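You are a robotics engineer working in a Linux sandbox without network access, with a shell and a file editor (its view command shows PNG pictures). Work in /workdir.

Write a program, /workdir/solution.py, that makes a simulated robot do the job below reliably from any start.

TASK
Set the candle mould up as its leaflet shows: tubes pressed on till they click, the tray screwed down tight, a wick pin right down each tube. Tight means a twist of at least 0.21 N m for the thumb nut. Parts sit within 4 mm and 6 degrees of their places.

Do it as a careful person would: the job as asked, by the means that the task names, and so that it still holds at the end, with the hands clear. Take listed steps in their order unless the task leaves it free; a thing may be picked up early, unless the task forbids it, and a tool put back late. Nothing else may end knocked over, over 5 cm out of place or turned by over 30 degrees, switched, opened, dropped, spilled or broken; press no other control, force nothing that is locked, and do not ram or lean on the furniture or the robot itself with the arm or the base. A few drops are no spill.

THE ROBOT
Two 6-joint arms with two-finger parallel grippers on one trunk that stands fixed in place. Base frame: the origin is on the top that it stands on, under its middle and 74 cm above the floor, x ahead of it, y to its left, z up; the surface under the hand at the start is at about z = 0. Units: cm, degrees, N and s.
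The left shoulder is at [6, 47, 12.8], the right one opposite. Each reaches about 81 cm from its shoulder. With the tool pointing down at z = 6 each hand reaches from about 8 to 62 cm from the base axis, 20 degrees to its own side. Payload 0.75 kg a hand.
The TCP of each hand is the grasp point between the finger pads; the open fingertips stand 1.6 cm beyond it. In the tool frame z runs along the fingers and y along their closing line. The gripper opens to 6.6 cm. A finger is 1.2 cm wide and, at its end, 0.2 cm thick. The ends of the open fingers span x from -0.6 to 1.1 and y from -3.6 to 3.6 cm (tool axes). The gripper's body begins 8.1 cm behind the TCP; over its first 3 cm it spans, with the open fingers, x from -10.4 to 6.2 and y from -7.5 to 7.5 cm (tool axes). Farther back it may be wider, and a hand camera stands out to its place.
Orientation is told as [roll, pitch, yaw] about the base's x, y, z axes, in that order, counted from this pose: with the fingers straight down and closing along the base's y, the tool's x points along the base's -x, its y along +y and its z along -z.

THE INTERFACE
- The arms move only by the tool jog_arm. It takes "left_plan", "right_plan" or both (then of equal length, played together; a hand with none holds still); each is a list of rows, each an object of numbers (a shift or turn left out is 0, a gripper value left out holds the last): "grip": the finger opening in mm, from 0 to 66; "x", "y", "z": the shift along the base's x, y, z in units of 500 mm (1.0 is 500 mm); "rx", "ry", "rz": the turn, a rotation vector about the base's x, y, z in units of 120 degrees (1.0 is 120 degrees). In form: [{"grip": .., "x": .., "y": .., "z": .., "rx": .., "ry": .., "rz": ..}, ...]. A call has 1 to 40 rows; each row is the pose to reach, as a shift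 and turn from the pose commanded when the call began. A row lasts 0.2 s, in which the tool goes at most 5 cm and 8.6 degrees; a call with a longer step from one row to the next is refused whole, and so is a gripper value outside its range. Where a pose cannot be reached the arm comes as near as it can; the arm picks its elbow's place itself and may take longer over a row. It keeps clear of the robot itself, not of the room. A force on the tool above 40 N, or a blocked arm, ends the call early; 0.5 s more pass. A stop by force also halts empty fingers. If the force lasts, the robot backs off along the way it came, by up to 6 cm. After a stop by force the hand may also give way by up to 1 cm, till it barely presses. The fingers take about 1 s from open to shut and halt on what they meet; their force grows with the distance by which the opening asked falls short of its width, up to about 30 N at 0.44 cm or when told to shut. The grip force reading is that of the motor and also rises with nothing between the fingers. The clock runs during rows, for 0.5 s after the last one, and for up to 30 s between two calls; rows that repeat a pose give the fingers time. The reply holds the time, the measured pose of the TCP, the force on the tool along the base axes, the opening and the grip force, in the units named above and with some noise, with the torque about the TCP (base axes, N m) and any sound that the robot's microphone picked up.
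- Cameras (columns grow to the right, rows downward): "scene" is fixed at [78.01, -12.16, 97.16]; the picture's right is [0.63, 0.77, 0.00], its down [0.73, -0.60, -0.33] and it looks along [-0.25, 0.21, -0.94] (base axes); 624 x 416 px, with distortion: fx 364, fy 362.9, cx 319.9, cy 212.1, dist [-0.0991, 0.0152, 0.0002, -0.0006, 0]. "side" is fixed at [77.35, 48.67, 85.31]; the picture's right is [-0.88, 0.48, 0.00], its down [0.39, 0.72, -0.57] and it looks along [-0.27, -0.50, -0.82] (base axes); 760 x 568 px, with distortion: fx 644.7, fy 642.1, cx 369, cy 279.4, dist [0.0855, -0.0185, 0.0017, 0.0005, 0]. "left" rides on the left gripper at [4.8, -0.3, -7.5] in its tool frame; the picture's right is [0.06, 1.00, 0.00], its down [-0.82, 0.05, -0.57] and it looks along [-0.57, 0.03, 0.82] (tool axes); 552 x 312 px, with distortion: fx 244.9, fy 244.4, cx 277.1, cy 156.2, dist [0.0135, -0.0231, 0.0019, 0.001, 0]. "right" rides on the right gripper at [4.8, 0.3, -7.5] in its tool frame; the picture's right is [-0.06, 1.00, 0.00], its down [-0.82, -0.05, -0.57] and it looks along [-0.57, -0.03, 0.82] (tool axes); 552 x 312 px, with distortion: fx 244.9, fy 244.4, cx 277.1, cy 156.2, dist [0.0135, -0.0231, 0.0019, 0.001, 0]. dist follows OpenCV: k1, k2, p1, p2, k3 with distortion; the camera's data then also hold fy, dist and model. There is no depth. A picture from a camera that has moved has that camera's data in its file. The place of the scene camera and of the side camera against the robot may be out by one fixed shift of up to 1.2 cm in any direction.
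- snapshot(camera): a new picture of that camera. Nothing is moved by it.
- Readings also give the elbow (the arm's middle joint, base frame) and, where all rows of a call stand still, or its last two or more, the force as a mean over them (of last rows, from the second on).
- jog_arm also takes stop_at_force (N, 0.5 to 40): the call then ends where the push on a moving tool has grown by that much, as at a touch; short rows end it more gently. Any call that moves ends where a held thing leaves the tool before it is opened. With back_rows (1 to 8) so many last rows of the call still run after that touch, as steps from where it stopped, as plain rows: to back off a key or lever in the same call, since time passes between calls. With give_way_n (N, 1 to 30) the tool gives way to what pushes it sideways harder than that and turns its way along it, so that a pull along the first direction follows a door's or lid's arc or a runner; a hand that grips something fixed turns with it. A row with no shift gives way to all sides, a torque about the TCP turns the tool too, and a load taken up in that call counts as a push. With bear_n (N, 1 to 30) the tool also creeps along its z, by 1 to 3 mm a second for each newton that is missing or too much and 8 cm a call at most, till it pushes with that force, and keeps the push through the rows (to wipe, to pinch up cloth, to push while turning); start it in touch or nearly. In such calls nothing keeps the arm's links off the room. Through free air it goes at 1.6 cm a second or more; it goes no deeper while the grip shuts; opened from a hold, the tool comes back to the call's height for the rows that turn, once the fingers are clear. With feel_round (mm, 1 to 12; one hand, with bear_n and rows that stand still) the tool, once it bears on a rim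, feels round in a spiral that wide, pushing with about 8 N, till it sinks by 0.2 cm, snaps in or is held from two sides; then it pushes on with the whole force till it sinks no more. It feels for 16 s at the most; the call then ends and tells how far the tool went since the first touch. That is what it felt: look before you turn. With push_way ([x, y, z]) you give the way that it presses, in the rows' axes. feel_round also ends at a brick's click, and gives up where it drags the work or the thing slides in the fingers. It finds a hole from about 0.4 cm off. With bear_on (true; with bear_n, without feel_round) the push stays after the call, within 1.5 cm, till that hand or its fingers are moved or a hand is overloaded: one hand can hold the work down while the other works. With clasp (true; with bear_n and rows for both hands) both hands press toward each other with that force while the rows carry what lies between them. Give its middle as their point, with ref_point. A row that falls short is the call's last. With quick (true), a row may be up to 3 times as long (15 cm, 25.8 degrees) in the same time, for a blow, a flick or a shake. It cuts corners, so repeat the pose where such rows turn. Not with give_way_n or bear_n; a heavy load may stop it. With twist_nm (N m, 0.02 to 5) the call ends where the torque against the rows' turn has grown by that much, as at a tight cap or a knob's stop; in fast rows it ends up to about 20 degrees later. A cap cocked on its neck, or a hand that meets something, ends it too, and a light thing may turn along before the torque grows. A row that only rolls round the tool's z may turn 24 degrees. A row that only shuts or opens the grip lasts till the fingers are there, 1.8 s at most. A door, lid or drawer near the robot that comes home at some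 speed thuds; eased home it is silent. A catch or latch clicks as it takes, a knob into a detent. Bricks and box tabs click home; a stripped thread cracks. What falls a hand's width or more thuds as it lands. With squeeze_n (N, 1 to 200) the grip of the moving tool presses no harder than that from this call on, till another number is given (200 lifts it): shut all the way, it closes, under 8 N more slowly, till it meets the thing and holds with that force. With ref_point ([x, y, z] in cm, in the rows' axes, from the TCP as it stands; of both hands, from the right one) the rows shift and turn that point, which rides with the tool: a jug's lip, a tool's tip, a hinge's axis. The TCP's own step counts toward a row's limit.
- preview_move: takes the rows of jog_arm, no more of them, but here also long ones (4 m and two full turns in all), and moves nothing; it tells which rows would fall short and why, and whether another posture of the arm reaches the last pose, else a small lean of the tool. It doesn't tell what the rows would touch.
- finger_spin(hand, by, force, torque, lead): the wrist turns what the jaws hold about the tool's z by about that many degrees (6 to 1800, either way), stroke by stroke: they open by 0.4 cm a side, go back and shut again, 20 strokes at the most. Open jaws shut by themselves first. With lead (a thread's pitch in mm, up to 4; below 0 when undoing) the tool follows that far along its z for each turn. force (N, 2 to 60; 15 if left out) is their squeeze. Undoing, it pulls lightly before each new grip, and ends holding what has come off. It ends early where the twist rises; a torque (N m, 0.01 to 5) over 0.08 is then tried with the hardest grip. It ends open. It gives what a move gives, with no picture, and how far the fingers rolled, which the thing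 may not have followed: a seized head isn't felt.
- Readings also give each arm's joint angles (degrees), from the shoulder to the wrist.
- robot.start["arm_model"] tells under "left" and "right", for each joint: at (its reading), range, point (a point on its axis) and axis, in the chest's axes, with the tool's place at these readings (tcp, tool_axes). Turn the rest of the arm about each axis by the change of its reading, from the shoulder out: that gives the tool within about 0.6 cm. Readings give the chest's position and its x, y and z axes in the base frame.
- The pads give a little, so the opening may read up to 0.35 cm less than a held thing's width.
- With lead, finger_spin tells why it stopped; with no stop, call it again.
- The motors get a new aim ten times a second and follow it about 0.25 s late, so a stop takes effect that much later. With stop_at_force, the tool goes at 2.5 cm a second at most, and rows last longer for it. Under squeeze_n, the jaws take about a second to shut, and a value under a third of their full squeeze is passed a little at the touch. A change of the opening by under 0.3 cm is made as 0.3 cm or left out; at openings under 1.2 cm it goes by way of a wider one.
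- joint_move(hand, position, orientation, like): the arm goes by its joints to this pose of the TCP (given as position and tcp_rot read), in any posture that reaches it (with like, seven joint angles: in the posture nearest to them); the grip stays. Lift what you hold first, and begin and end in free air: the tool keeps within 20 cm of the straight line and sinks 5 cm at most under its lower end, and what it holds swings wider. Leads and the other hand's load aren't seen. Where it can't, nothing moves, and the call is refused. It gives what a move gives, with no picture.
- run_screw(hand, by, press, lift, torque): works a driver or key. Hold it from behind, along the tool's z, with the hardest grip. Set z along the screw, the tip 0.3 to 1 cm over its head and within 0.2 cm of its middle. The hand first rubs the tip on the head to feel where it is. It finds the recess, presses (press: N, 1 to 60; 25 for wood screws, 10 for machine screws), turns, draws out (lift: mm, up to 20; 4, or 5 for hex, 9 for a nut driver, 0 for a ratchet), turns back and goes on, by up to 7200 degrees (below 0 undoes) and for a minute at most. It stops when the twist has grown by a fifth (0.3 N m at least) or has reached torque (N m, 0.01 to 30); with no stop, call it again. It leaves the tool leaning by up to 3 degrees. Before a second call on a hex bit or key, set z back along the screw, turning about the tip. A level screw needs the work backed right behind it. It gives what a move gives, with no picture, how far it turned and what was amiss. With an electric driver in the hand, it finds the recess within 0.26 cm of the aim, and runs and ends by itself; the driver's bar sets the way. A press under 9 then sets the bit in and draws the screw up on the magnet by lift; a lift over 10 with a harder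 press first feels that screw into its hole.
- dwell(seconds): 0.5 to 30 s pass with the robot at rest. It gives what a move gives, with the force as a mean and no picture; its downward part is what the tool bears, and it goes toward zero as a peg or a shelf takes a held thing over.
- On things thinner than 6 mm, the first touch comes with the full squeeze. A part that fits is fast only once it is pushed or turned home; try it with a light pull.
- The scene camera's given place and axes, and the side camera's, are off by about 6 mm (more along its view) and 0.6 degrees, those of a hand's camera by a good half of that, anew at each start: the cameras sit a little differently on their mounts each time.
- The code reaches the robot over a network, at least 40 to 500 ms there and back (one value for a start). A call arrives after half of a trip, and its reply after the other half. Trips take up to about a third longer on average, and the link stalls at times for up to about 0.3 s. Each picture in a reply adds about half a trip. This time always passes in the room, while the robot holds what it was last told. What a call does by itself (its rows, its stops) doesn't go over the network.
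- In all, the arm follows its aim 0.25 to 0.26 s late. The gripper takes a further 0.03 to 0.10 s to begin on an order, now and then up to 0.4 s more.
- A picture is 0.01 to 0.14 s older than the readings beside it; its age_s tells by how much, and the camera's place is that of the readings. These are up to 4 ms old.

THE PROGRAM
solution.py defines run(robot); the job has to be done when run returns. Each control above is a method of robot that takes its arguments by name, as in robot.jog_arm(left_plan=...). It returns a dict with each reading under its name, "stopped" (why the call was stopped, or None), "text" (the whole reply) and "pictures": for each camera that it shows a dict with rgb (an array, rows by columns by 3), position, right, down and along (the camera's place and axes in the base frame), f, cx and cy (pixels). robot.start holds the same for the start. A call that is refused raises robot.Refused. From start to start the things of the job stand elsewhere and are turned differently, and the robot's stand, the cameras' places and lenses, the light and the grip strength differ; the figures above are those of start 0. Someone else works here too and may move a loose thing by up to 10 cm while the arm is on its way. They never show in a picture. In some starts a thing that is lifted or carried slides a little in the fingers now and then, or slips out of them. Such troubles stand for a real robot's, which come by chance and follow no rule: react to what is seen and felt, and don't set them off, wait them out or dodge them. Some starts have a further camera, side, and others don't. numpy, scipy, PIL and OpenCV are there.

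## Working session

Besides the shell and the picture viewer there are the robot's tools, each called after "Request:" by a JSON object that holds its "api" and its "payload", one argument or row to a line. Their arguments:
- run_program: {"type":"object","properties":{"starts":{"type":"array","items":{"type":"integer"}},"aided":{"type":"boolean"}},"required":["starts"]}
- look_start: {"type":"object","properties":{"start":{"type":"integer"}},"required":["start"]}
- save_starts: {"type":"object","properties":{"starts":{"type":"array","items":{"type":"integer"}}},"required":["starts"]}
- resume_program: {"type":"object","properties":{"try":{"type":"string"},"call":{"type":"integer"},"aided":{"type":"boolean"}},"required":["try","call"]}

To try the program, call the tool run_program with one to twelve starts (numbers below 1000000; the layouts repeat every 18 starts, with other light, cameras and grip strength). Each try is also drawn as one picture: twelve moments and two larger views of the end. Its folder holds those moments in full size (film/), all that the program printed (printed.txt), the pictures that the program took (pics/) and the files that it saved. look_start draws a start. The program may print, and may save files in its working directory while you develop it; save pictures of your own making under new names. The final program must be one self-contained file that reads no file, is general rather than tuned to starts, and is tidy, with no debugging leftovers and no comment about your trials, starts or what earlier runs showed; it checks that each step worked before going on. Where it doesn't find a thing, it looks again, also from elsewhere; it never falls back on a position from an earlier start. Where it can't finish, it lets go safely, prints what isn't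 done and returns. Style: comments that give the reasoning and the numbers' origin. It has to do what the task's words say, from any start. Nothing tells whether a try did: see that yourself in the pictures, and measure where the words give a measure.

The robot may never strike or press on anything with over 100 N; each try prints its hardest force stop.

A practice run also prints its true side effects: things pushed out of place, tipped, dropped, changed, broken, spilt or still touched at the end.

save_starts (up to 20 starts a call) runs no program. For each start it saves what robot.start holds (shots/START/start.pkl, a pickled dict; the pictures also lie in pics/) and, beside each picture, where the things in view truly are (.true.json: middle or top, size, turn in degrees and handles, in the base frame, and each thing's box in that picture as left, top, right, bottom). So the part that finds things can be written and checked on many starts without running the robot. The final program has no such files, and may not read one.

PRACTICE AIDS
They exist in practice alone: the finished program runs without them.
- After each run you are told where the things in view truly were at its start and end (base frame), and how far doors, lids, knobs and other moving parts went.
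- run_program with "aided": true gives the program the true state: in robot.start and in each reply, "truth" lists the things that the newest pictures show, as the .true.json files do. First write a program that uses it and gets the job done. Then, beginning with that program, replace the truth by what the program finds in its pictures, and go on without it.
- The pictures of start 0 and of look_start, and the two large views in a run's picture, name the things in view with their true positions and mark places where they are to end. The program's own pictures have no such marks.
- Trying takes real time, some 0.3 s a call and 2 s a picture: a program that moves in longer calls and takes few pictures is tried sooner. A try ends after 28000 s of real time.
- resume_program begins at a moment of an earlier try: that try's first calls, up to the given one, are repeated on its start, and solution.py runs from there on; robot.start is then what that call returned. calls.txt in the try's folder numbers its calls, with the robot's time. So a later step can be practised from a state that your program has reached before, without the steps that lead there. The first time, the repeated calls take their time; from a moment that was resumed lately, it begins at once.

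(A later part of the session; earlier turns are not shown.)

Request:
{"api": "run_program", "payload": {
  "starts": [68,58,38,53,62,67]
}}

```text
start 68: the program ran to its end; ended at 2215 s after 1076 calls; force stops 0; side effects: none; picture: runs/043_start68/film.png
truly, at the start (base frame, cm): candle mould foot middle [44.4, 6.8, 6.6], turned -91.0 degrees; pouring tray middle [62.6, 6.7, 0.8], turned -106.0 degrees; wick pin middle [46.6, 26.1, 6.9], turned 88.0 degrees; wick pin middle [46.8, 30.5, 6.9], turned 88.0 degrees; wick pin middle [46.9, 34.9, 6.9], turned 88.0 degrees; wick pin middle [47.1, 39.3, 6.9], turned 88.0 degrees; slim mould tube middle [70.7, -37.0, 1.4], turned -44.0 degrees; stout mould tube middle [59.7, -5.0, 2.4], turned -102.0 degrees; stout mould tube middle [35.0, -28.0, 2.1], turned 4.0 degrees; slim mould tube middle [45.1, -18.3, 2.3], turned -123.0 degrees; thumb nut middle [50.9, 26.3, 1.7], turned 149.0 degrees; thumb nut middle [55.7, 40.5, 1.7], turned 118.0 degrees; candle mould leaflet middle [22.7, 0.3, 13.3], turned 106.0 degrees; tube board middle [53.9, -21.0, 1.3], turned 85.0 degrees; wick pin board middle [51.4, 32.4, 2.7], turned 88.0 degrees
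truly, at the end (base frame, cm): candle mould foot middle [43.9, 6.9, 6.6], turned -89.0 degrees; pouring tray middle [43.7, 7.1, 11.9], turned -89.0 degrees; wick pin middle [43.8, 9.8, 7.7], turned -36.0 degrees; wick pin middle [43.8, 14.9, 7.7], turned 108.0 degrees; wick pin middle [43.8, 4.2, 7.7], turned -167.0 degrees; wick pin middle [43.9, -0.8, 7.7], turned 161.0 degrees; slim mould tube middle [43.8, 14.7, 6.4], turned -75.0 degrees; stout mould tube middle [43.8, 9.7, 6.4], turned 77.0 degrees; stout mould tube middle [43.9, 4.1, 6.4], turned -180.0 degrees; slim mould tube middle [43.9, -0.9, 6.4], turned -49.0 degrees; thumb nut middle [44.0, -6.1, 12.2], turned -160.0 degrees; thumb nut middle [43.7, 19.9, 12.2], turned -21.0 degrees; wick pin board middle [51.4, 32.5, 2.7], turned 88.0 degrees
LEFT [] time 2215 real 3297

start 58: the program ran to its end; ended at 2777 s after 1401 calls; force stops 1, the hardest at 40 N; side effects: none; picture: runs/043_start58/film.png
truly, at the start (base frame, cm): candle mould foot middle [45.3, 5.4, 6.6], turned 83.0 degrees; pouring tray middle [61.4, 8.3, 0.8], turned 88.0 degrees; wick pin middle [50.7, 29.3, 6.9], turned 86.0 degrees; wick pin middle [51.0, 33.7, 6.9], turned 86.0 degrees; wick pin middle [51.3, 38.1, 6.9], turned 86.0 degrees; wick pin middle [51.6, 42.5, 6.9], turned 86.0 degrees; slim mould tube middle [60.5, -22.6, 2.3], turned 61.0 degrees; stout mould tube middle [57.7, -17.2, 5.7], turned 104.0 degrees; stout mould tube middle [45.1, -24.1, 2.8], turned 124.0 degrees; slim mould tube middle [49.3, -10.3, 1.4], turned -76.0 degrees; thumb nut middle [44.3, 43.4, 0.8], turned 14.0 degrees; thumb nut middle [43.7, 34.5, 0.8], turned 162.0 degrees; candle mould leaflet middle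 [26.5, 10.7, 13.3], turned 92.0 degrees; wick pin board middle [55.7, 35.5, 2.7], turned 86.0 degrees; tube board middle [54.4, -22.6, 1.3], turned 104.0 degrees
truly, at the end (base frame, cm): candle mould foot middle [44.9, 5.5, 6.6], turned 85.0 degrees; pouring tray middle [44.9, 5.7, 11.9], turned 85.0 degrees; wick pin middle [45.6, 13.4, 7.7], turned 12.0 degrees; wick pin middle [45.2, 8.4, 7.7], turned 39.0 degrees; wick pin middle [44.6, 2.9, 7.7], turned 40.0 degrees; wick pin middle [44.2, -2.2, 7.7], turned 100.0 degrees; slim mould tube middle [44.2, -2.2, 6.4], turned -93.0 degrees; stout mould tube middle [45.1, 8.3, 6.4], turned 99.0 degrees; stout mould tube middle [44.6, 2.8, 6.4], turned -75.0 degrees; slim mould tube middle [45.6, 13.3, 6.4], turned 9.0 degrees; thumb nut middle [43.7, -7.4, 12.2], turned -6.0 degrees; thumb nut middle [46.1, 18.5, 12.2], turned -51.0 degrees; wick pin board middle [55.5, 35.5, 2.7], turned 86.0 degrees
Trouble: the tube doesn't go into its place
Trouble: something holds the tube back
LEFT [] time 2776 real 4144

start 38: the program ran to its end; ended at 2439 s after 1119 calls; force stops 1, the hardest at 40 N; side effects: none; picture: runs/043_start38/film.png
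truly, at the start (base frame, cm): candle mould foot middle [43.6, -0.3, 6.6], turned 82.0 degrees; pouring tray middle [56.4, -2.3, 0.8], turned 92.0 degrees; wick pin middle [41.4, 20.6, 6.9], turned 85.0 degrees; wick pin middle [41.8, 25.0, 6.9], turned 85.0 degrees; wick pin middle [42.2, 29.4, 6.9], turned 85.0 degrees; wick pin middle [42.5, 33.8, 6.9], turned 85.0 degrees; slim mould tube middle [55.4, -36.4, 2.3], turned -73.0 degrees; stout mould tube middle [51.2, -26.8, 3.0], turned 2.0 degrees; stout mould tube middle [45.9, -33.7, 5.7], turned 91.0 degrees; slim mould tube middle [43.9, -27.8, 2.3], turned -129.0 degrees; thumb nut middle [48.4, 24.9, 1.7], turned -58.0 degrees; thumb nut middle [57.1, 29.8, 0.8], turned 13.0 degrees; candle mould leaflet middle [22.5, -5.3, 13.3], turned 95.0 degrees; wick pin board middle [46.5, 26.7, 2.7], turned 85.0 degrees; tube board middle [50.3, -29.1, 1.3], turned 91.0 degrees
truly, at the end (base frame, cm): candle mould foot middle [43.2, -0.3, 6.6], turned 83.0 degrees; pouring tray middle [43.2, -0.3, 11.9], turned 84.0 degrees; wick pin middle [44.2, 7.5, 7.7], turned -164.0 degrees; wick pin middle [43.6, 2.5, 7.7], turned -176.0 degrees; wick pin middle [42.9, -3.1, 7.7], turned 143.0 degrees; wick pin middle [42.4, -8.0, 7.7], turned 102.0 degrees; slim mould tube middle [42.3, -8.1, 6.4], turned -94.0 degrees; stout mould tube middle [42.9, -3.1, 6.4], turned -100.0 degrees; stout mould tube middle [43.6, 2.5, 6.4], turned 59.0 degrees; slim mould tube middle [44.1, 7.4, 6.4], turned -73.0 degrees; thumb nut middle [44.7, 12.6, 12.2], turned -45.0 degrees; thumb nut middle [41.7, -13.2, 12.2], turned 4.0 degrees
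Trouble: the right hand met something
LEFT [] time 2439 real 3665

start 53: the program ran to its end; ended at 3146 s after 1478 calls; force stops 0; side effects: none; picture: runs/043_start53/film.png
truly, at the start (base frame, cm): candle mould foot middle [44.4, -3.4, 6.6], turned 90.0 degrees; pouring tray middle [56.4, -3.9, 0.8], turned 74.0 degrees; wick pin middle [51.5, 17.6, 6.9], turned 81.0 degrees; wick pin middle [52.2, 21.9, 6.9], turned 81.0 degrees; wick pin middle [52.9, 26.3, 6.9], turned 81.0 degrees; wick pin middle [53.6, 30.6, 6.9], turned 81.0 degrees; slim mould tube middle [56.3, -38.0, 2.3], turned -154.0 degrees; stout mould tube middle [61.1, -28.7, 3.0], turned 94.0 degrees; stout mould tube middle [50.1, -34.5, 5.7], turned 91.0 degrees; slim mould tube middle [53.0, -28.8, 2.3], turned -177.0 degrees; thumb nut middle [59.0, 14.4, 1.7], turned -88.0 degrees; thumb nut middle [44.8, 20.0, 0.8], turned -178.0 degrees; tube board middle [54.5, -29.9, 1.3], turned 91.0 degrees; candle mould leaflet middle [26.1, -1.4, 13.3], turned 98.0 degrees
truly, at the end (base frame, cm): candle mould foot middle [44.2, -3.3, 6.6], turned 91.0 degrees; pouring tray middle [44.2, -3.2, 11.9], turned 90.0 degrees; wick pin middle [44.2, 4.5, 7.7], turned 41.0 degrees; wick pin middle [44.3, -0.4, 7.7], turned 74.0 degrees; wick pin middle [44.3, -6.0, 7.7], turned 93.0 degrees; wick pin middle [44.3, -11.0, 7.7], turned 92.0 degrees; slim mould tube middle [44.1, 4.5, 6.4], turned -59.0 degrees; stout mould tube middle [44.3, -6.1, 6.4], turned -28.0 degrees; stout mould tube middle [44.2, -0.5, 6.4], turned 152.0 degrees; slim mould tube middle [44.3, -11.1, 6.4], turned -59.0 degrees; thumb nut middle [44.4, -16.3, 12.2], turned -78.0 degrees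; thumb nut middle [44.1, 9.7, 12.2], turned 82.0 degrees
Trouble: the tube doesn't go into its place
LEFT [] time 3146 real 4735

start 62: the program ran to its end; ended at 2727 s after 1264 calls; force stops 12, the hardest at 40 N; side effects: none; picture: runs/043_start62/film.png
truly, at the start (base frame, cm): candle mould foot middle [54.7, 1.1, 6.6], turned 90.0 degrees; pouring tray middle [64.8, -0.6, 0.8], turned 94.0 degrees; wick pin middle [55.1, 23.1, 6.9], turned 80.0 degrees; wick pin middle [55.9, 27.4, 6.9], turned 80.0 degrees; wick pin middle [56.6, 31.7, 6.9], turned 80.0 degrees; wick pin middle [57.4, 36.1, 6.9], turned 80.0 degrees; slim mould tube middle [59.1, -33.1, 2.3], turned -19.0 degrees; stout mould tube middle [61.8, -23.1, 5.7], turned 101.0 degrees; stout mould tube middle [47.5, -27.8, 2.6], turned 127.0 degrees; slim mould tube middle [49.1, -22.0, 2.3], turned -86.0 degrees; thumb nut middle [48.6, 34.9, 0.8], turned -118.0 degrees; thumb nut middle [51.6, 28.5, 1.2], turned 85.0 degrees; candle mould leaflet middle [27.7, 0.4, 13.3], turned 102.0 degrees; tube board middle [58.2, -28.3, 1.3], turned 101.0 degrees; wick pin board middle [60.7, 28.7, 2.7], turned 80.0 degrees
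truly, at the end (base frame, cm): candle mould foot middle [54.7, 1.1, 6.6], turned 90.0 degrees; pouring tray middle [54.7, 1.2, 11.9], turned 90.0 degrees; wick pin middle [54.8, -6.6, 7.7], turned 15.0 degrees; wick pin middle [54.6, -1.6, 7.7], turned 1.0 degrees; wick pin middle [54.7, 4.0, 7.7], turned 46.0 degrees; wick pin middle [54.7, 8.9, 7.7], turned 17.0 degrees; slim mould tube middle [54.7, 8.9, 6.4], turned -32.0 degrees; stout mould tube middle [54.7, 3.9, 6.4], turned 101.0 degrees; stout mould tube middle [54.7, -1.7, 6.4], turned -11.0 degrees; slim mould tube middle [54.7, -6.7, 6.4], turned -60.0 degrees; thumb nut middle [54.8, 14.1, 12.2], turned -148.0 degrees; thumb nut middle [54.7, -11.9, 12.2], turned 139.0 degrees
Trouble: the tray slipped out of the fingers
LEFT [] time 2727 real 4001

start 67: the program ran to its end; ended at 2544 s after 1154 calls; force stops 0; side effects: none; picture: runs/043_start67/film.png
truly, at the start (base frame, cm): candle mould foot middle [46.9, 5.3, 6.6], turned 90.0 degrees; pouring tray middle [59.1, 3.0, 0.8], turned -105.0 degrees; wick pin middle [46.4, 26.4, 6.9], turned 90.0 degrees; wick pin middle [46.3, 30.8, 6.9], turned 90.0 degrees; wick pin middle [46.3, 35.2, 6.9], turned 90.0 degrees; wick pin middle [46.3, 39.6, 6.9], turned 90.0 degrees; slim mould tube middle [53.3, -29.7, 2.3], turned -6.0 degrees; stout mould tube middle [59.0, -22.0, 2.9], turned 133.0 degrees; stout mould tube middle [30.2, -28.6, 2.1], turned -6.0 degrees; slim mould tube middle [43.3, -10.8, 1.4], turned -89.0 degrees; thumb nut middle [62.1, 28.7, 0.8], turned 15.0 degrees; thumb nut middle [57.1, 37.8, 1.7], turned 90.0 degrees; candle mould leaflet middle [26.8, 9.3, 13.3], turned 92.0 degrees;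 tube board middle [51.1, -23.6, 1.3], turned 96.0 degrees; wick pin board middle [50.9, 32.9, 2.7], turned 90.0 degrees
truly, at the end (base frame, cm): candle mould foot middle [46.8, 5.4, 6.6], turned 91.0 degrees; pouring tray middle [46.7, 5.4, 11.9], turned -89.0 degrees; wick pin middle [46.7, 8.3, 7.7], turned 93.0 degrees; wick pin middle [46.6, 13.2, 7.7], turned 75.0 degrees; wick pin middle [46.8, 2.6, 7.7], turned 61.0 degrees; wick pin middle [46.9, -2.4, 7.7], turned 91.0 degrees; slim mould tube middle [46.7, 13.2, 6.4], turned -120.0 degrees; stout mould tube middle [46.7, 8.2, 6.4], turned -90.0 degrees; stout mould tube middle [46.8, 2.6, 6.4], turned -111.0 degrees; slim mould tube middle [46.9, -2.4, 6.4], turned 132.0 degrees; thumb nut middle [46.9, -7.6, 12.2], turned 90.0 degrees; thumb nut middle [46.6, 18.4, 12.2], turned 152.0 degrees; wick pin board middle [50.7, 33.0, 2.7], turned 90.0 degrees
Trouble: the nut has moved
LEFT [] time 2544 real 3623
```

```bash
cd /workdir && ls && wc -l src/*.py && cat build.py && ls runs | tail -20
```

```text
build.py
dev
kin0.py
pics
runs
shots
solution.py
src
start0
view
   176 src/a_geom.py
   253 src/b_shapes.py
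   452 src/c_vision.py
   446 src/d_arm.py
   142 src/e_find.py
   130 src/f_bench.py
   204 src/g_plan.py
   230 src/h_hand.py
   307 src/i_job.py
  2340 total
import sys,glob
src=''.join(open(f).read() for f in sorted(glob.glob('/workdir/src/*.py')))
open('/workdir/dev/core.py','w').write(src+open('/workdir/dev/aid.py').read())
if len(sys.argv)>1 and sys.argv[1]!='final':
    src+=open('/workdir/dev/aid.py').read()+'\n'+''.join(open('/workdir/dev/'+f).read() for f in sys.argv[1:])
if len(sys.argv)>1: open('/workdir/solution.py','w').write(src); compile(src,'solution.py','exec')
039_start27
040_start37
040_start41
040_start44
040_start46
040_start47
040_start49
041_start40
041_start42
041_start48
041_start50
041_start51
041_start52
042_start52
043_start38
043_start53
043_start58
043_start62
043_start67
043_start68
```

```bash
cd /workdir && cat src/a_geom.py src/b_shapes.py
```

```text
"""Set the candle mould up: tubes, tray, thumb nuts, wick pins, in the leaflet's order."""
import collections
import contextlib
import copy
import functools
import itertools
import math

import cv2
import numpy as np
from scipy.linalg import block_diag
from scipy.spatial.distance import cdist
from scipy.spatial.transform import Rotation

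# ---------------------------------------------------------------------------------------------
# Geometry. Lengths are in cm, angles in degrees, poses are 4x4 matrices. Small corrections are
# 6-vectors: a shift, then a rotation vector in radians.
# ---------------------------------------------------------------------------------------------
UP = np.array([0.0, 0.0, 1.0])
DEG = math.pi / 180


def rot_x(a):
    c, s = math.cos(a * DEG), math.sin(a * DEG)
    return np.array([[1, 0, 0], [0, c, -s], [0, s, c]])


def rot_y(a):
    c, s = math.cos(a * DEG), math.sin(a * DEG)
    return np.array([[c, 0, s], [0, 1, 0], [-s, 0, c]])


def rot_z(a):
    c, s = math.cos(a * DEG), math.sin(a * DEG)
    return np.array([[c, -s, 0], [s, c, 0], [0, 0, 1]])


def turn(vector):
    return cv2.Rodrigues(np.array(vector, float))[0]


def turn_vector(rotation):
    return Rotation.from_matrix(rotation).as_rotvec()


def pose(rotation=None, place=(0, 0, 0)):
    m = np.eye(4)
    m[:3, 3] = place
    if rotation is not None:
        m[:3, :3] = rotation
    return m


def inverse(m):
    return pose(m[:3, :3].T, -m[:3, :3].T @ m[:3, 3])


def apply(m, points):
    return np.asarray(points, float) @ m[:3, :3].T + m[:3, 3]


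def shifted(m, by):
    return pose(m[:3, :3], m[:3, 3] + by)


def nudge(v):
    return pose(turn(v[3:]), v[:3])


def norm(v):
    return float(np.linalg.norm(v))


def unit(v):
    return np.asarray(v, float) / max(norm(v), 1e-9)


def heading(v):
    return math.degrees(math.atan2(v[1], v[0]))


def wrap(a):
    return (a + 180) % 360 - 180


def angle_between(a, b):
    return math.degrees(math.acos(np.clip(unit(a) @ unit(b), -1, 1)))


def swing(a, b):
    """The smallest rotation that takes direction a to direction b."""
    return turn(unit(np.cross(a, b)) * angle_between(a, b) * DEG)


def blend(a, b, t):
    """The pose a fraction t of the straight way from a to b."""
    by = turn(turn_vector(b[:3, :3] @ a[:3, :3].T) * t)
    return pose(by @ a[:3, :3], a[:3, 3] + t * (b[:3, 3] - a[:3, 3]))


def apart(a, b):
    """Distance and angle between two poses."""
    cosine = (np.trace(a[:3, :3].T @ b[:3, :3]) - 1) / 2
    return norm(a[:3, 3] - b[:3, 3]), math.degrees(math.acos(np.clip(cosine, -1, 1)))


def twists(m):
    """6x6: what a small correction in frame m does, as a shift and turn about the origin."""
    r = m[:3, :3]
    return np.block([[r, np.cross(m[:3, 3], r.T).T], [np.zeros((3, 3)), r]])


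# ---------------------------------------------------------------------------------------------
# Kinematics. The lengths are those of robot.start["arm_model"] with all joints wound back to
# zero; the third of its seven joints has no travel and is left out.
# ---------------------------------------------------------------------------------------------
DOWN = np.diag([-1.0, 1.0, -1.0])  # the tool's axes at roll, pitch, yaw = 0
UPPER_ARM = np.array([5.955, 0.0, 30.0])
FOREARM, WRIST_TO_TCP = 30.0, 19.97
REAL_JOINTS = [0, 1, 3, 4, 5, 6]


def leaning(azimuth, tilt, roll=0):
    """Tool axes with the fingers `tilt` off straight down, toward `azimuth`. At roll 0 the
    camera is on the lower side and looks outward, at roll 180 it is on top and looks down."""
    return rot_z(azimuth) @ rot_y(-tilt) @ DOWN @ rot_z(roll)


class Kinematics:
    def __init__(self, model, chest):
        self.shoulder = np.array(chest) + model["point"][1]
        self.sense = round(model["axis"][0][2])  # the left arm's rolling joints are mirrored
        self.limits = np.array(model["range"])[REAL_JOINTS]

    def links(self, q):
        """The tool's pose, the elbow, the wrist and the six joints' axes."""
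        waist = rot_z(self.sense * q[0])
        upper = waist @ rot_y(q[1])
        fore = upper @ rot_y(q[2])
        rolled = fore @ rot_z(self.sense * q[3])
        tool = rolled @ rot_y(q[4]) @ rot_z(self.sense * q[5])
        elbow = self.shoulder + upper @ UPPER_ARM
        wrist = elbow + fore[:, 2] * FOREARM
        axes = (self.sense * UP, waist[:, 1], waist[:, 1], self.sense * fore[:, 2], rolled[:, 1],
                self.sense * tool[:, 2])
        return pose(tool, wrist + tool[:, 2] * WRIST_TO_TCP), elbow, wrist, axes

    def forward(self, q):
        return self.links(q)[0]

    def joint_twists(self, q):
        """6x6: the shift and turn about the origin for a radian of each joint."""
        _, elbow, wrist, axes = self.links(q)
        points = np.array([self.shoulder, self.shoulder, elbow, wrist, wrist, wrist])
        return np.vstack([np.cross(points, axes).T, np.transpose(axes)])

    def joints(self, m):
        """The joints for a pose, limits aside, or None if it is too far. The elbow is always up
        and the wrist bent forward: so the answer is unique and no path crosses a singularity."""
        w = m[:3, 3] - m[:3, 2] * WRIST_TO_TCP - self.shoulder
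        upper, crook = math.hypot(UPPER_ARM[0], UPPER_ARM[2]), heading(UPPER_ARM[::-2])
        cosine = (w @ w - upper ** 2 - FOREARM ** 2) / (2 * upper * FOREARM)
        if abs(cosine) > 1:
            return None
        bend = math.acos(cosine)
        rise = (math.atan2(math.hypot(w[0], w[1]), w[2])
                - math.atan2(FOREARM * math.sin(bend), upper + FOREARM * cosine))
        waist, shoulder, elbow = heading(w), rise / DEG - crook, bend / DEG + crook
        n = (rot_z(waist) @ rot_y(shoulder + elbow)).T @ m[:3, :3]
        pitch, s = math.acos(max(-1, min(1, n[2, 2]))) / DEG, self.sense
        return np.array([s * waist, shoulder, elbow, s * heading(n[:, 2]), pitch,
                         s * heading((-n[2, 0], n[2, 1]))])

    def leeway(self, q):
        """Degrees to the nearest joint limit, the stretched elbow (at 11) or the straight wrist."""
        return min((q - self.limits[:, 0]).min(), (self.limits[:, 1] - q).min(), q[2] - 16, q[4] - 10)


# ---------------------------------------------------------------------------------------------
# Shapes: boxes and upright cylinders. They serve three ends: the edges that a picture should
# show, what hides them, and what the arms have to keep clear of.
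# ---------------------------------------------------------------------------------------------
class Shape:
    STEP = 0.4  # between the points along an edge: 3 to 10 pixels in a hand camera

    def __init__(self, paint=None, spots=(), bore=0.0):
        self.paint, self.spots = paint, np.reshape(spots, (-1, 3))  # points that have that colour
        self.bore = bore  # the radius of the hole through its cylinder
        self.points, self.steps = np.zeros((0, 3)), np.zeros((0, 3))
        self.boxes, self.cylinders, self.outlined = [], [], []

    def _add(self, points, steps):
        self.points, self.steps = np.vstack([self.points, points]), np.vstack([self.steps, steps])

    def line(self, a, b, step=STEP):
        a, b = np.array(a, float), np.array(b, float)
        n = max(1, round(norm(b - a) / step))
        self._add(a + (np.arange(n)[:, None] + 0.5) / n * (b - a), np.tile((b - a) / n, (n, 1)))

    def ring(self, x, y, z, radius):
        n = max(10, round(2 * math.pi * radius / 0.3))
        a = np.arange(n) * 2 * math.pi / n
        out = np.c_[np.cos(a), np.sin(a), 0 * a] * radius
        self._add(out + (x, y, z), np.cross(UP, out) * 2 * math.pi / n)

    def outline(self, x0, x1, y0, y1, z):
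        corners = [(x0, y0, z), (x1, y0, z), (x1, y1, z), (x0, y1, z)]
        for a, b in zip(corners, corners[1:] + corners[:1]):
            self.line(a, b)

    def box(self, low, high, edges=True):
        self.boxes.append((np.array(low, float), np.array(high, float)))
        if edges:  # but not the lower ones, which shadows blur
            self.outline(low[0], high[0], low[1], high[1], high[2])
            for x, y in itertools.product((low[0], high[0]), (low[1], high[1])):
                self.line((x, y, low[2]), (x, y, high[2]))

    def cylinder(self, x, y, z0, z1, radius, top_radius=None, rims=(True, True)):
        top_radius = top_radius or radius
        self.cylinders.append((x, y, z0, z1, min(radius, top_radius)))
        self.outlined.append((x, y, z0, z1, radius, top_radius))
        for wanted, z, r in zip(rims, (z0, z1), (radius, top_radius)):
            if wanted:
                self.ring(x, y, z, r)

    def edges(self, eye):
        """Points on the edges and the steps along them; a cylinder's outline follows the eye."""
        points, steps = [self.points], [self.steps]
        for x, y, z0, z1, r0, r1 in self.outlined:
            toward = math.atan2(eye[1] - y, eye[0] - x)
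            aside = math.acos(r0 / max(r0, math.hypot(eye[0] - x, eye[1] - y)))
            n = max(2, round((z1 - z0) / 0.3))
            t = (np.arange(n) + 0.5) / n
            r = r0 + (r1 - r0) * t
            for a in (toward + aside, toward - aside):
                points.append(np.c_[x + r * math.cos(a), y + r * math.sin(a), z0 + (z1 - z0) * t])
                steps.append(np.tile(UP * (z1 - z0) / n, (n, 1)))
        return np.vstack(points), np.vstack(steps)

    def hides(self, points, eye, grow):
        """Which points lie behind the shape, grown by `grow`, as seen from the eye."""
        d = eye - points
        d[np.abs(d) < 1e-9] = 1e-9
        hidden = np.zeros(len(points), bool)
        for low, high in self.boxes:
            rim = np.maximum(grow, (low - high) / 4)
            a, b = (low - rim - points) / d, (high + rim - points) / d
            hidden |= np.minimum(a, b).max(1).clip(0) < np.maximum(a, b).min(1).clip(None, 1)
        flat = (d[:, :2] ** 2).sum(1)
        for x, y, z0, z1, r in self.cylinders:
            o = points[:, :2] - (x, y)
            middle = -(o * d[:, :2]).sum(1) / flat
            half, free = (np.sqrt((middle ** 2 - ((o * o).sum(1) - radius ** 2) / flat).clip(0))
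                          for radius in (r + grow, max(0, self.bore - grow) * (self.bore > 0)))
            a, b = (z0 - grow - points[:, 2]) / d[:, 2], (z1 + grow - points[:, 2]) / d[:, 2]
            enters = np.maximum(middle - half, np.minimum(a, b)).clip(0)
            leaves = np.minimum(middle + half, np.maximum(a, b)).clip(None, 1)
            hidden |= (enters < leaves) & ((enters < middle - free) | (leaves > middle + free))
        return hidden

    def distance(self, points):
        """From each point to the shape; below 0 inside."""
        best = np.full(len(points), np.inf)
        gaps = [np.abs(points - (low + high) / 2) - (high - low) / 2 for low, high in self.boxes]
        gaps += [np.c_[np.hypot(points[:, 0] - x, points[:, 1] - y) - r,
                       np.abs(points[:, 2] - (z0 + z1) / 2) - (z1 - z0) / 2]
                 for x, y, z0, z1, r in self.cylinders]
        for gap in gaps:
            outside = np.sqrt((gap.clip(0) ** 2).sum(1))
            best = np.minimum(best, outside + gap.max(1).clip(None, 0))
        return best

    def balls(self):
        """The shape as rows of x, y, z, radius, for when it is carried."""
        rows = [np.c_[self.points[::3], np.full(len(self.points[::3]), 0.05)]]
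        for x, y, z0, z1, r in self.cylinders:
            rows += [[x, y, z, r] for z in np.arange(z0 + r, z1 - r, max(r, 0.8))]
        return np.vstack(rows)

    def bounds(self):
        """The middle and radius of a ball that holds the shape."""
        ends = [c for box in self.boxes for c in box]
        for x, y, z0, z1, r in self.cylinders:
            ends += [(x - r, y - r, z0), (x + r, y + r, z1)]
        low, high = np.min(ends or self.points, 0), np.max(ends or self.points, 0)
        return (low + high) / 2, norm(high - low) / 2


# The parts' sizes, measured by fitting these shapes to close pictures from the hand cameras.
# Long parts lie along their x; z is up and starts at the underside, but at a tube's middle.
PLATE_TOP, PLUG_TOP, POST_TOP, STUD_TOP = 1.4, 2.5, 11.0, 13.1
POST_X, STUD_RADIUS = 13.1, 0.39
THREAD_TOP, THREAD_END, PITCH = 12.2, 11.4, 0.125  # for a nut's underside; above, the stud is plain
SEATS = ((-7.86, "slim"), (-2.83, "stout"), (2.83, "stout"), (7.86, "slim"))
TUBE_RADIUS = {"slim": 1.4, "stout": 2.05}
TUBE_LENGTH, TUBE_WALL, TUBE_TOP = 9.5, 0.22, 11.15  # the top, once it has clicked home
TRAY_FLOOR, TRAY_WALL, TRAY_HEIGHT, TRAY_WIDTH = 0.12, 0.2, 1.6, 5.4
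NUT_RADIUS, NUT_HEIGHT, HUB_RADIUS, HUB_HEIGHT = 1.5, 1.6, 0.8, 0.5  # a wheel, with a hub under it
PIN_LENGTH, PIN_HEAD, PIN_HEAD_RADIUS = 11.9, 2.4, 0.64
BOARD_TOP, PEG_TOP, BLOCK_TOP = 0.9, 2.5, 5.4
PEGS = ((4.5, -4.5, "stout"), (-4.5, 4.5, "stout"), (4.5, 4.5, "slim"), (-4.5, -4.5, "slim"))
PIN_HOLES = [(x, 4.5) for x in (-6.6, -2.2, 2.2, 6.6)]
LEAFLET_LEAN, LEAFLET_WIDTH, LEAFLET_HEIGHT = 30.0, 42.2, 30.9


def grid(xs, ys, zs):
    return np.array(list(itertools.product(xs, ys, zs)), float)


def around(radius, zs):
    return np.array([rot_z(a + 97 * z) @ (radius, 0, z) for z in zs for a in range(0, 360, 45)])


def foot_shape():
    s = Shape("green", grid(np.linspace(-13, 13, 9), (-2.7, 2.7), [PLATE_TOP]))
    s.box((-14.5, -3.5, 0), (14.5, 3.5, PLATE_TOP))
    for x in (-POST_X, POST_X):
        s.cylinder(x, 0, PLATE_TOP, POST_TOP, 0.7)
        s.cylinder(x, 0, POST_TOP, STUD_TOP, STUD_RADIUS, rims=(False, True))
    for x, kind in SEATS:
        s.cylinder(x, 0, PLATE_TOP, PLUG_TOP, TUBE_RADIUS[kind] - 0.3, TUBE_RADIUS[kind] - 0.42)
    return s


def tube_shape(kind):
    s = Shape("steel", around(TUBE_RADIUS[kind], np.linspace(-4, 4, 6)), TUBE_RADIUS[kind] - TUBE_WALL)
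    s.cylinder(0, 0, -TUBE_LENGTH / 2, TUBE_LENGTH / 2, TUBE_RADIUS[kind])
    for z in (-TUBE_LENGTH / 2, TUBE_LENGTH / 2):
        s.ring(0, 0, z, s.bore)
    return s


def tray_shape():
    s, w = Shape("copper", grid(np.linspace(-14, 14, 12), (-1.9, 1.9), [TRAY_FLOOR])), TRAY_WIDTH / 2
    s.box((-14.6, -w, 0), (14.6, w, TRAY_FLOOR), edges=False)
    s.outline(-14.6, 14.6, -w, w, TRAY_FLOOR / 2)
    s.outline(-10.03, 10.03, 0.04 - w, w - 0.04, TRAY_HEIGHT)
    for side in (-1, 1):
        s.box((-10.07, side * (w - 0.06) - 0.06, 0), (10.07, side * (w - 0.06) + 0.06, TRAY_HEIGHT), False)
        s.box((side * 10.01 - 0.06, -w, 0), (side * 10.01 + 0.06, w, TRAY_HEIGHT), False)
        s.ring(side * POST_X, 0, TRAY_FLOOR, 0.48)
        for x, kind in SEATS:
            y, radius = (1.19, 0.6) if kind == "stout" else (0.81, 0.3)
            s.ring(x, side * y, TRAY_FLOOR, radius)
    for x, _ in SEATS:
        s.ring(x, 0, TRAY_FLOOR, 0.2)
    return s


def nut_shape():
    top, waist = NUT_HEIGHT / 2, HUB_HEIGHT - NUT_HEIGHT / 2
    s = Shape("brass", np.r_[around(1.05, (waist, top)), around(NUT_RADIUS, [(waist + top) / 2])], 0.4)
    s.cylinder(0, 0, -top, waist, HUB_RADIUS, rims=(True, False))
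    s.cylinder(0, 0, waist, top, NUT_RADIUS)
    for z in (-top, top):
        s.ring(0, 0, z, s.bore)
    return s


def pin_shape():
    s = Shape("black", around(PIN_HEAD_RADIUS, (PIN_LENGTH - 0.6, PIN_LENGTH - 1.5)))
    neck, chamfer = PIN_LENGTH - PIN_HEAD, 0.22
    s.cylinder(0, 0, 0, neck, 0.14, rims=(False, False))
    s.cylinder(0, 0, neck, PIN_LENGTH, PIN_HEAD_RADIUS - chamfer / 2)
    s.outlined.pop()  # its ends are narrower than its outline
    s.cylinder(0, 0, neck + chamfer, PIN_LENGTH - chamfer, PIN_HEAD_RADIUS)
    return s


def tube_board_shape():
    s = Shape("slate", grid((-7.5, -2, 2, 7.5), (-7.5, -2, 2, 7.5), [BOARD_TOP]))
    s.box((-8.5, -8.5, 0), (8.5, 8.5, BOARD_TOP))
    for x, y, kind in PEGS:
        s.cylinder(x, y, BOARD_TOP, PEG_TOP, TUBE_RADIUS[kind] - 0.4)
    return s


def pin_board_shape():
    s = Shape("slate", grid((-8, -3, 3, 8), (-7, -4, -1, 2, 7), [BOARD_TOP]))
    s.box((-9, -8, 0), (9, 8, BOARD_TOP))
    s.box((-8.4, 3, BOARD_TOP), (8.4, 6, BLOCK_TOP))
    return s


def leaflet_shape():
    """The sheet in its own x-z plane, its lower edge on x; the prop lies behind it, at +y."""
    s, w = Shape("paper", grid(np.linspace(-20, 20, 7), [0], np.linspace(1.5, 30, 5))), LEAFLET_WIDTH / 2
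    s.box((-w, 0, 0), (w, 0.01, LEAFLET_HEIGHT), edges=False)
    corners = [(-w, 0, 0.65), (w, 0, 0.65), (w, 0, LEAFLET_HEIGHT), (-w, 0, LEAFLET_HEIGHT)]
    for a, b in zip(corners, corners[1:] + corners[:1]):
        s.line(a, b, step=1)
    return s


OPEN = 6.6
# The hand as balls (x, y, z, radius) in the tool's frame, from the sizes given for the gripper
# and from side views of it. A finger's y counts outward from its gripping face.
FINGER_BALLS = np.array(
    [(x, 0.15, 1.45, 0.15) for x in (-0.05, 0.4, 0.8)]
    + [(x, 0.3, 0.6, 0.3) for x in (-0.2, 0.3, 0.85)]
    + [(-0.4, 0.6, -0.6, 0.55), (0.9, 0.6, -0.6, 0.55), (-0.7, 1, -2, 0.85), (1, 1, -2, 0.85),
       (-0.9, 1.45, -3.7, 1.2), (1.4, 1.45, -3.7, 1.2), (-1.2, 1.9, -5.8, 1.6), (1.5, 1.9, -5.8, 1.6)])
BODY_BALLS = np.array(
    [(x, y, -9.1, 1.4) for x in (-1, 1) for y in np.linspace(-6.4, 6.4, 7)]  # the rail
    + [(x, y, z, 1.8) for x, z in ((-8.9, -11.1), (-6.8, -12.1)) for y in (-1.1, 1.1)]  # housing
    + [(4.8, 0, -8.9, 1.5), (-4, 0, -13, 1.6)]  # the camera; the housing's bracket
    + [(-0.5, 0, -12.5, 3.3), (0, 0, -16, 3.4), (0, 0, -20, 3.8)])  # motor and wrist


def hand_balls(opening):
    finger = FINGER_BALLS + (0, opening / 2, 0, 0)
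    return np.vstack([finger, finger * (1, -1, 1, 1), BODY_BALLS])


def fingers_shape():
    """The edges of the open fingers that their own camera sees: tip, inner and outer outline."""
    s = Shape()
    for side in (-1, 1):
        for a, b in (((0.85, 0.01, 1.61), (0.2, 0, 1.6)), ((-0.2, 0.02, 1.37), (-2.05, 0.54, -3.68)),
                     ((0.92, 0.3, 1.35), (1.72, 2.06, -2.67))):
            s.line(*(np.array([a, b]) + (0, OPEN / 2, 0)) * (1, side, 1), step=0.15)
    return s


def finger_outlines(opening):
    """Corners of the convex pieces that each finger covers in its own hand's picture."""
    tip = [(0.9, 0, 1.6), (-0.14, 0, 1.55), (0.9, 0.25, 1.55), (1.85, 2.3, -3.2), (-2.6, 0.55, -5.7)]
    body = [(2.25, 0.9, -3.6), (2.25, 8, -3.6), (-2.6, 0.55, -5.7), (-2.6, 8, -5.7)]
    return [(np.array(piece) + (0, opening / 2, 0)) * (1, side, 1) for side in (-1, 1) for piece in (tip, body)]
```

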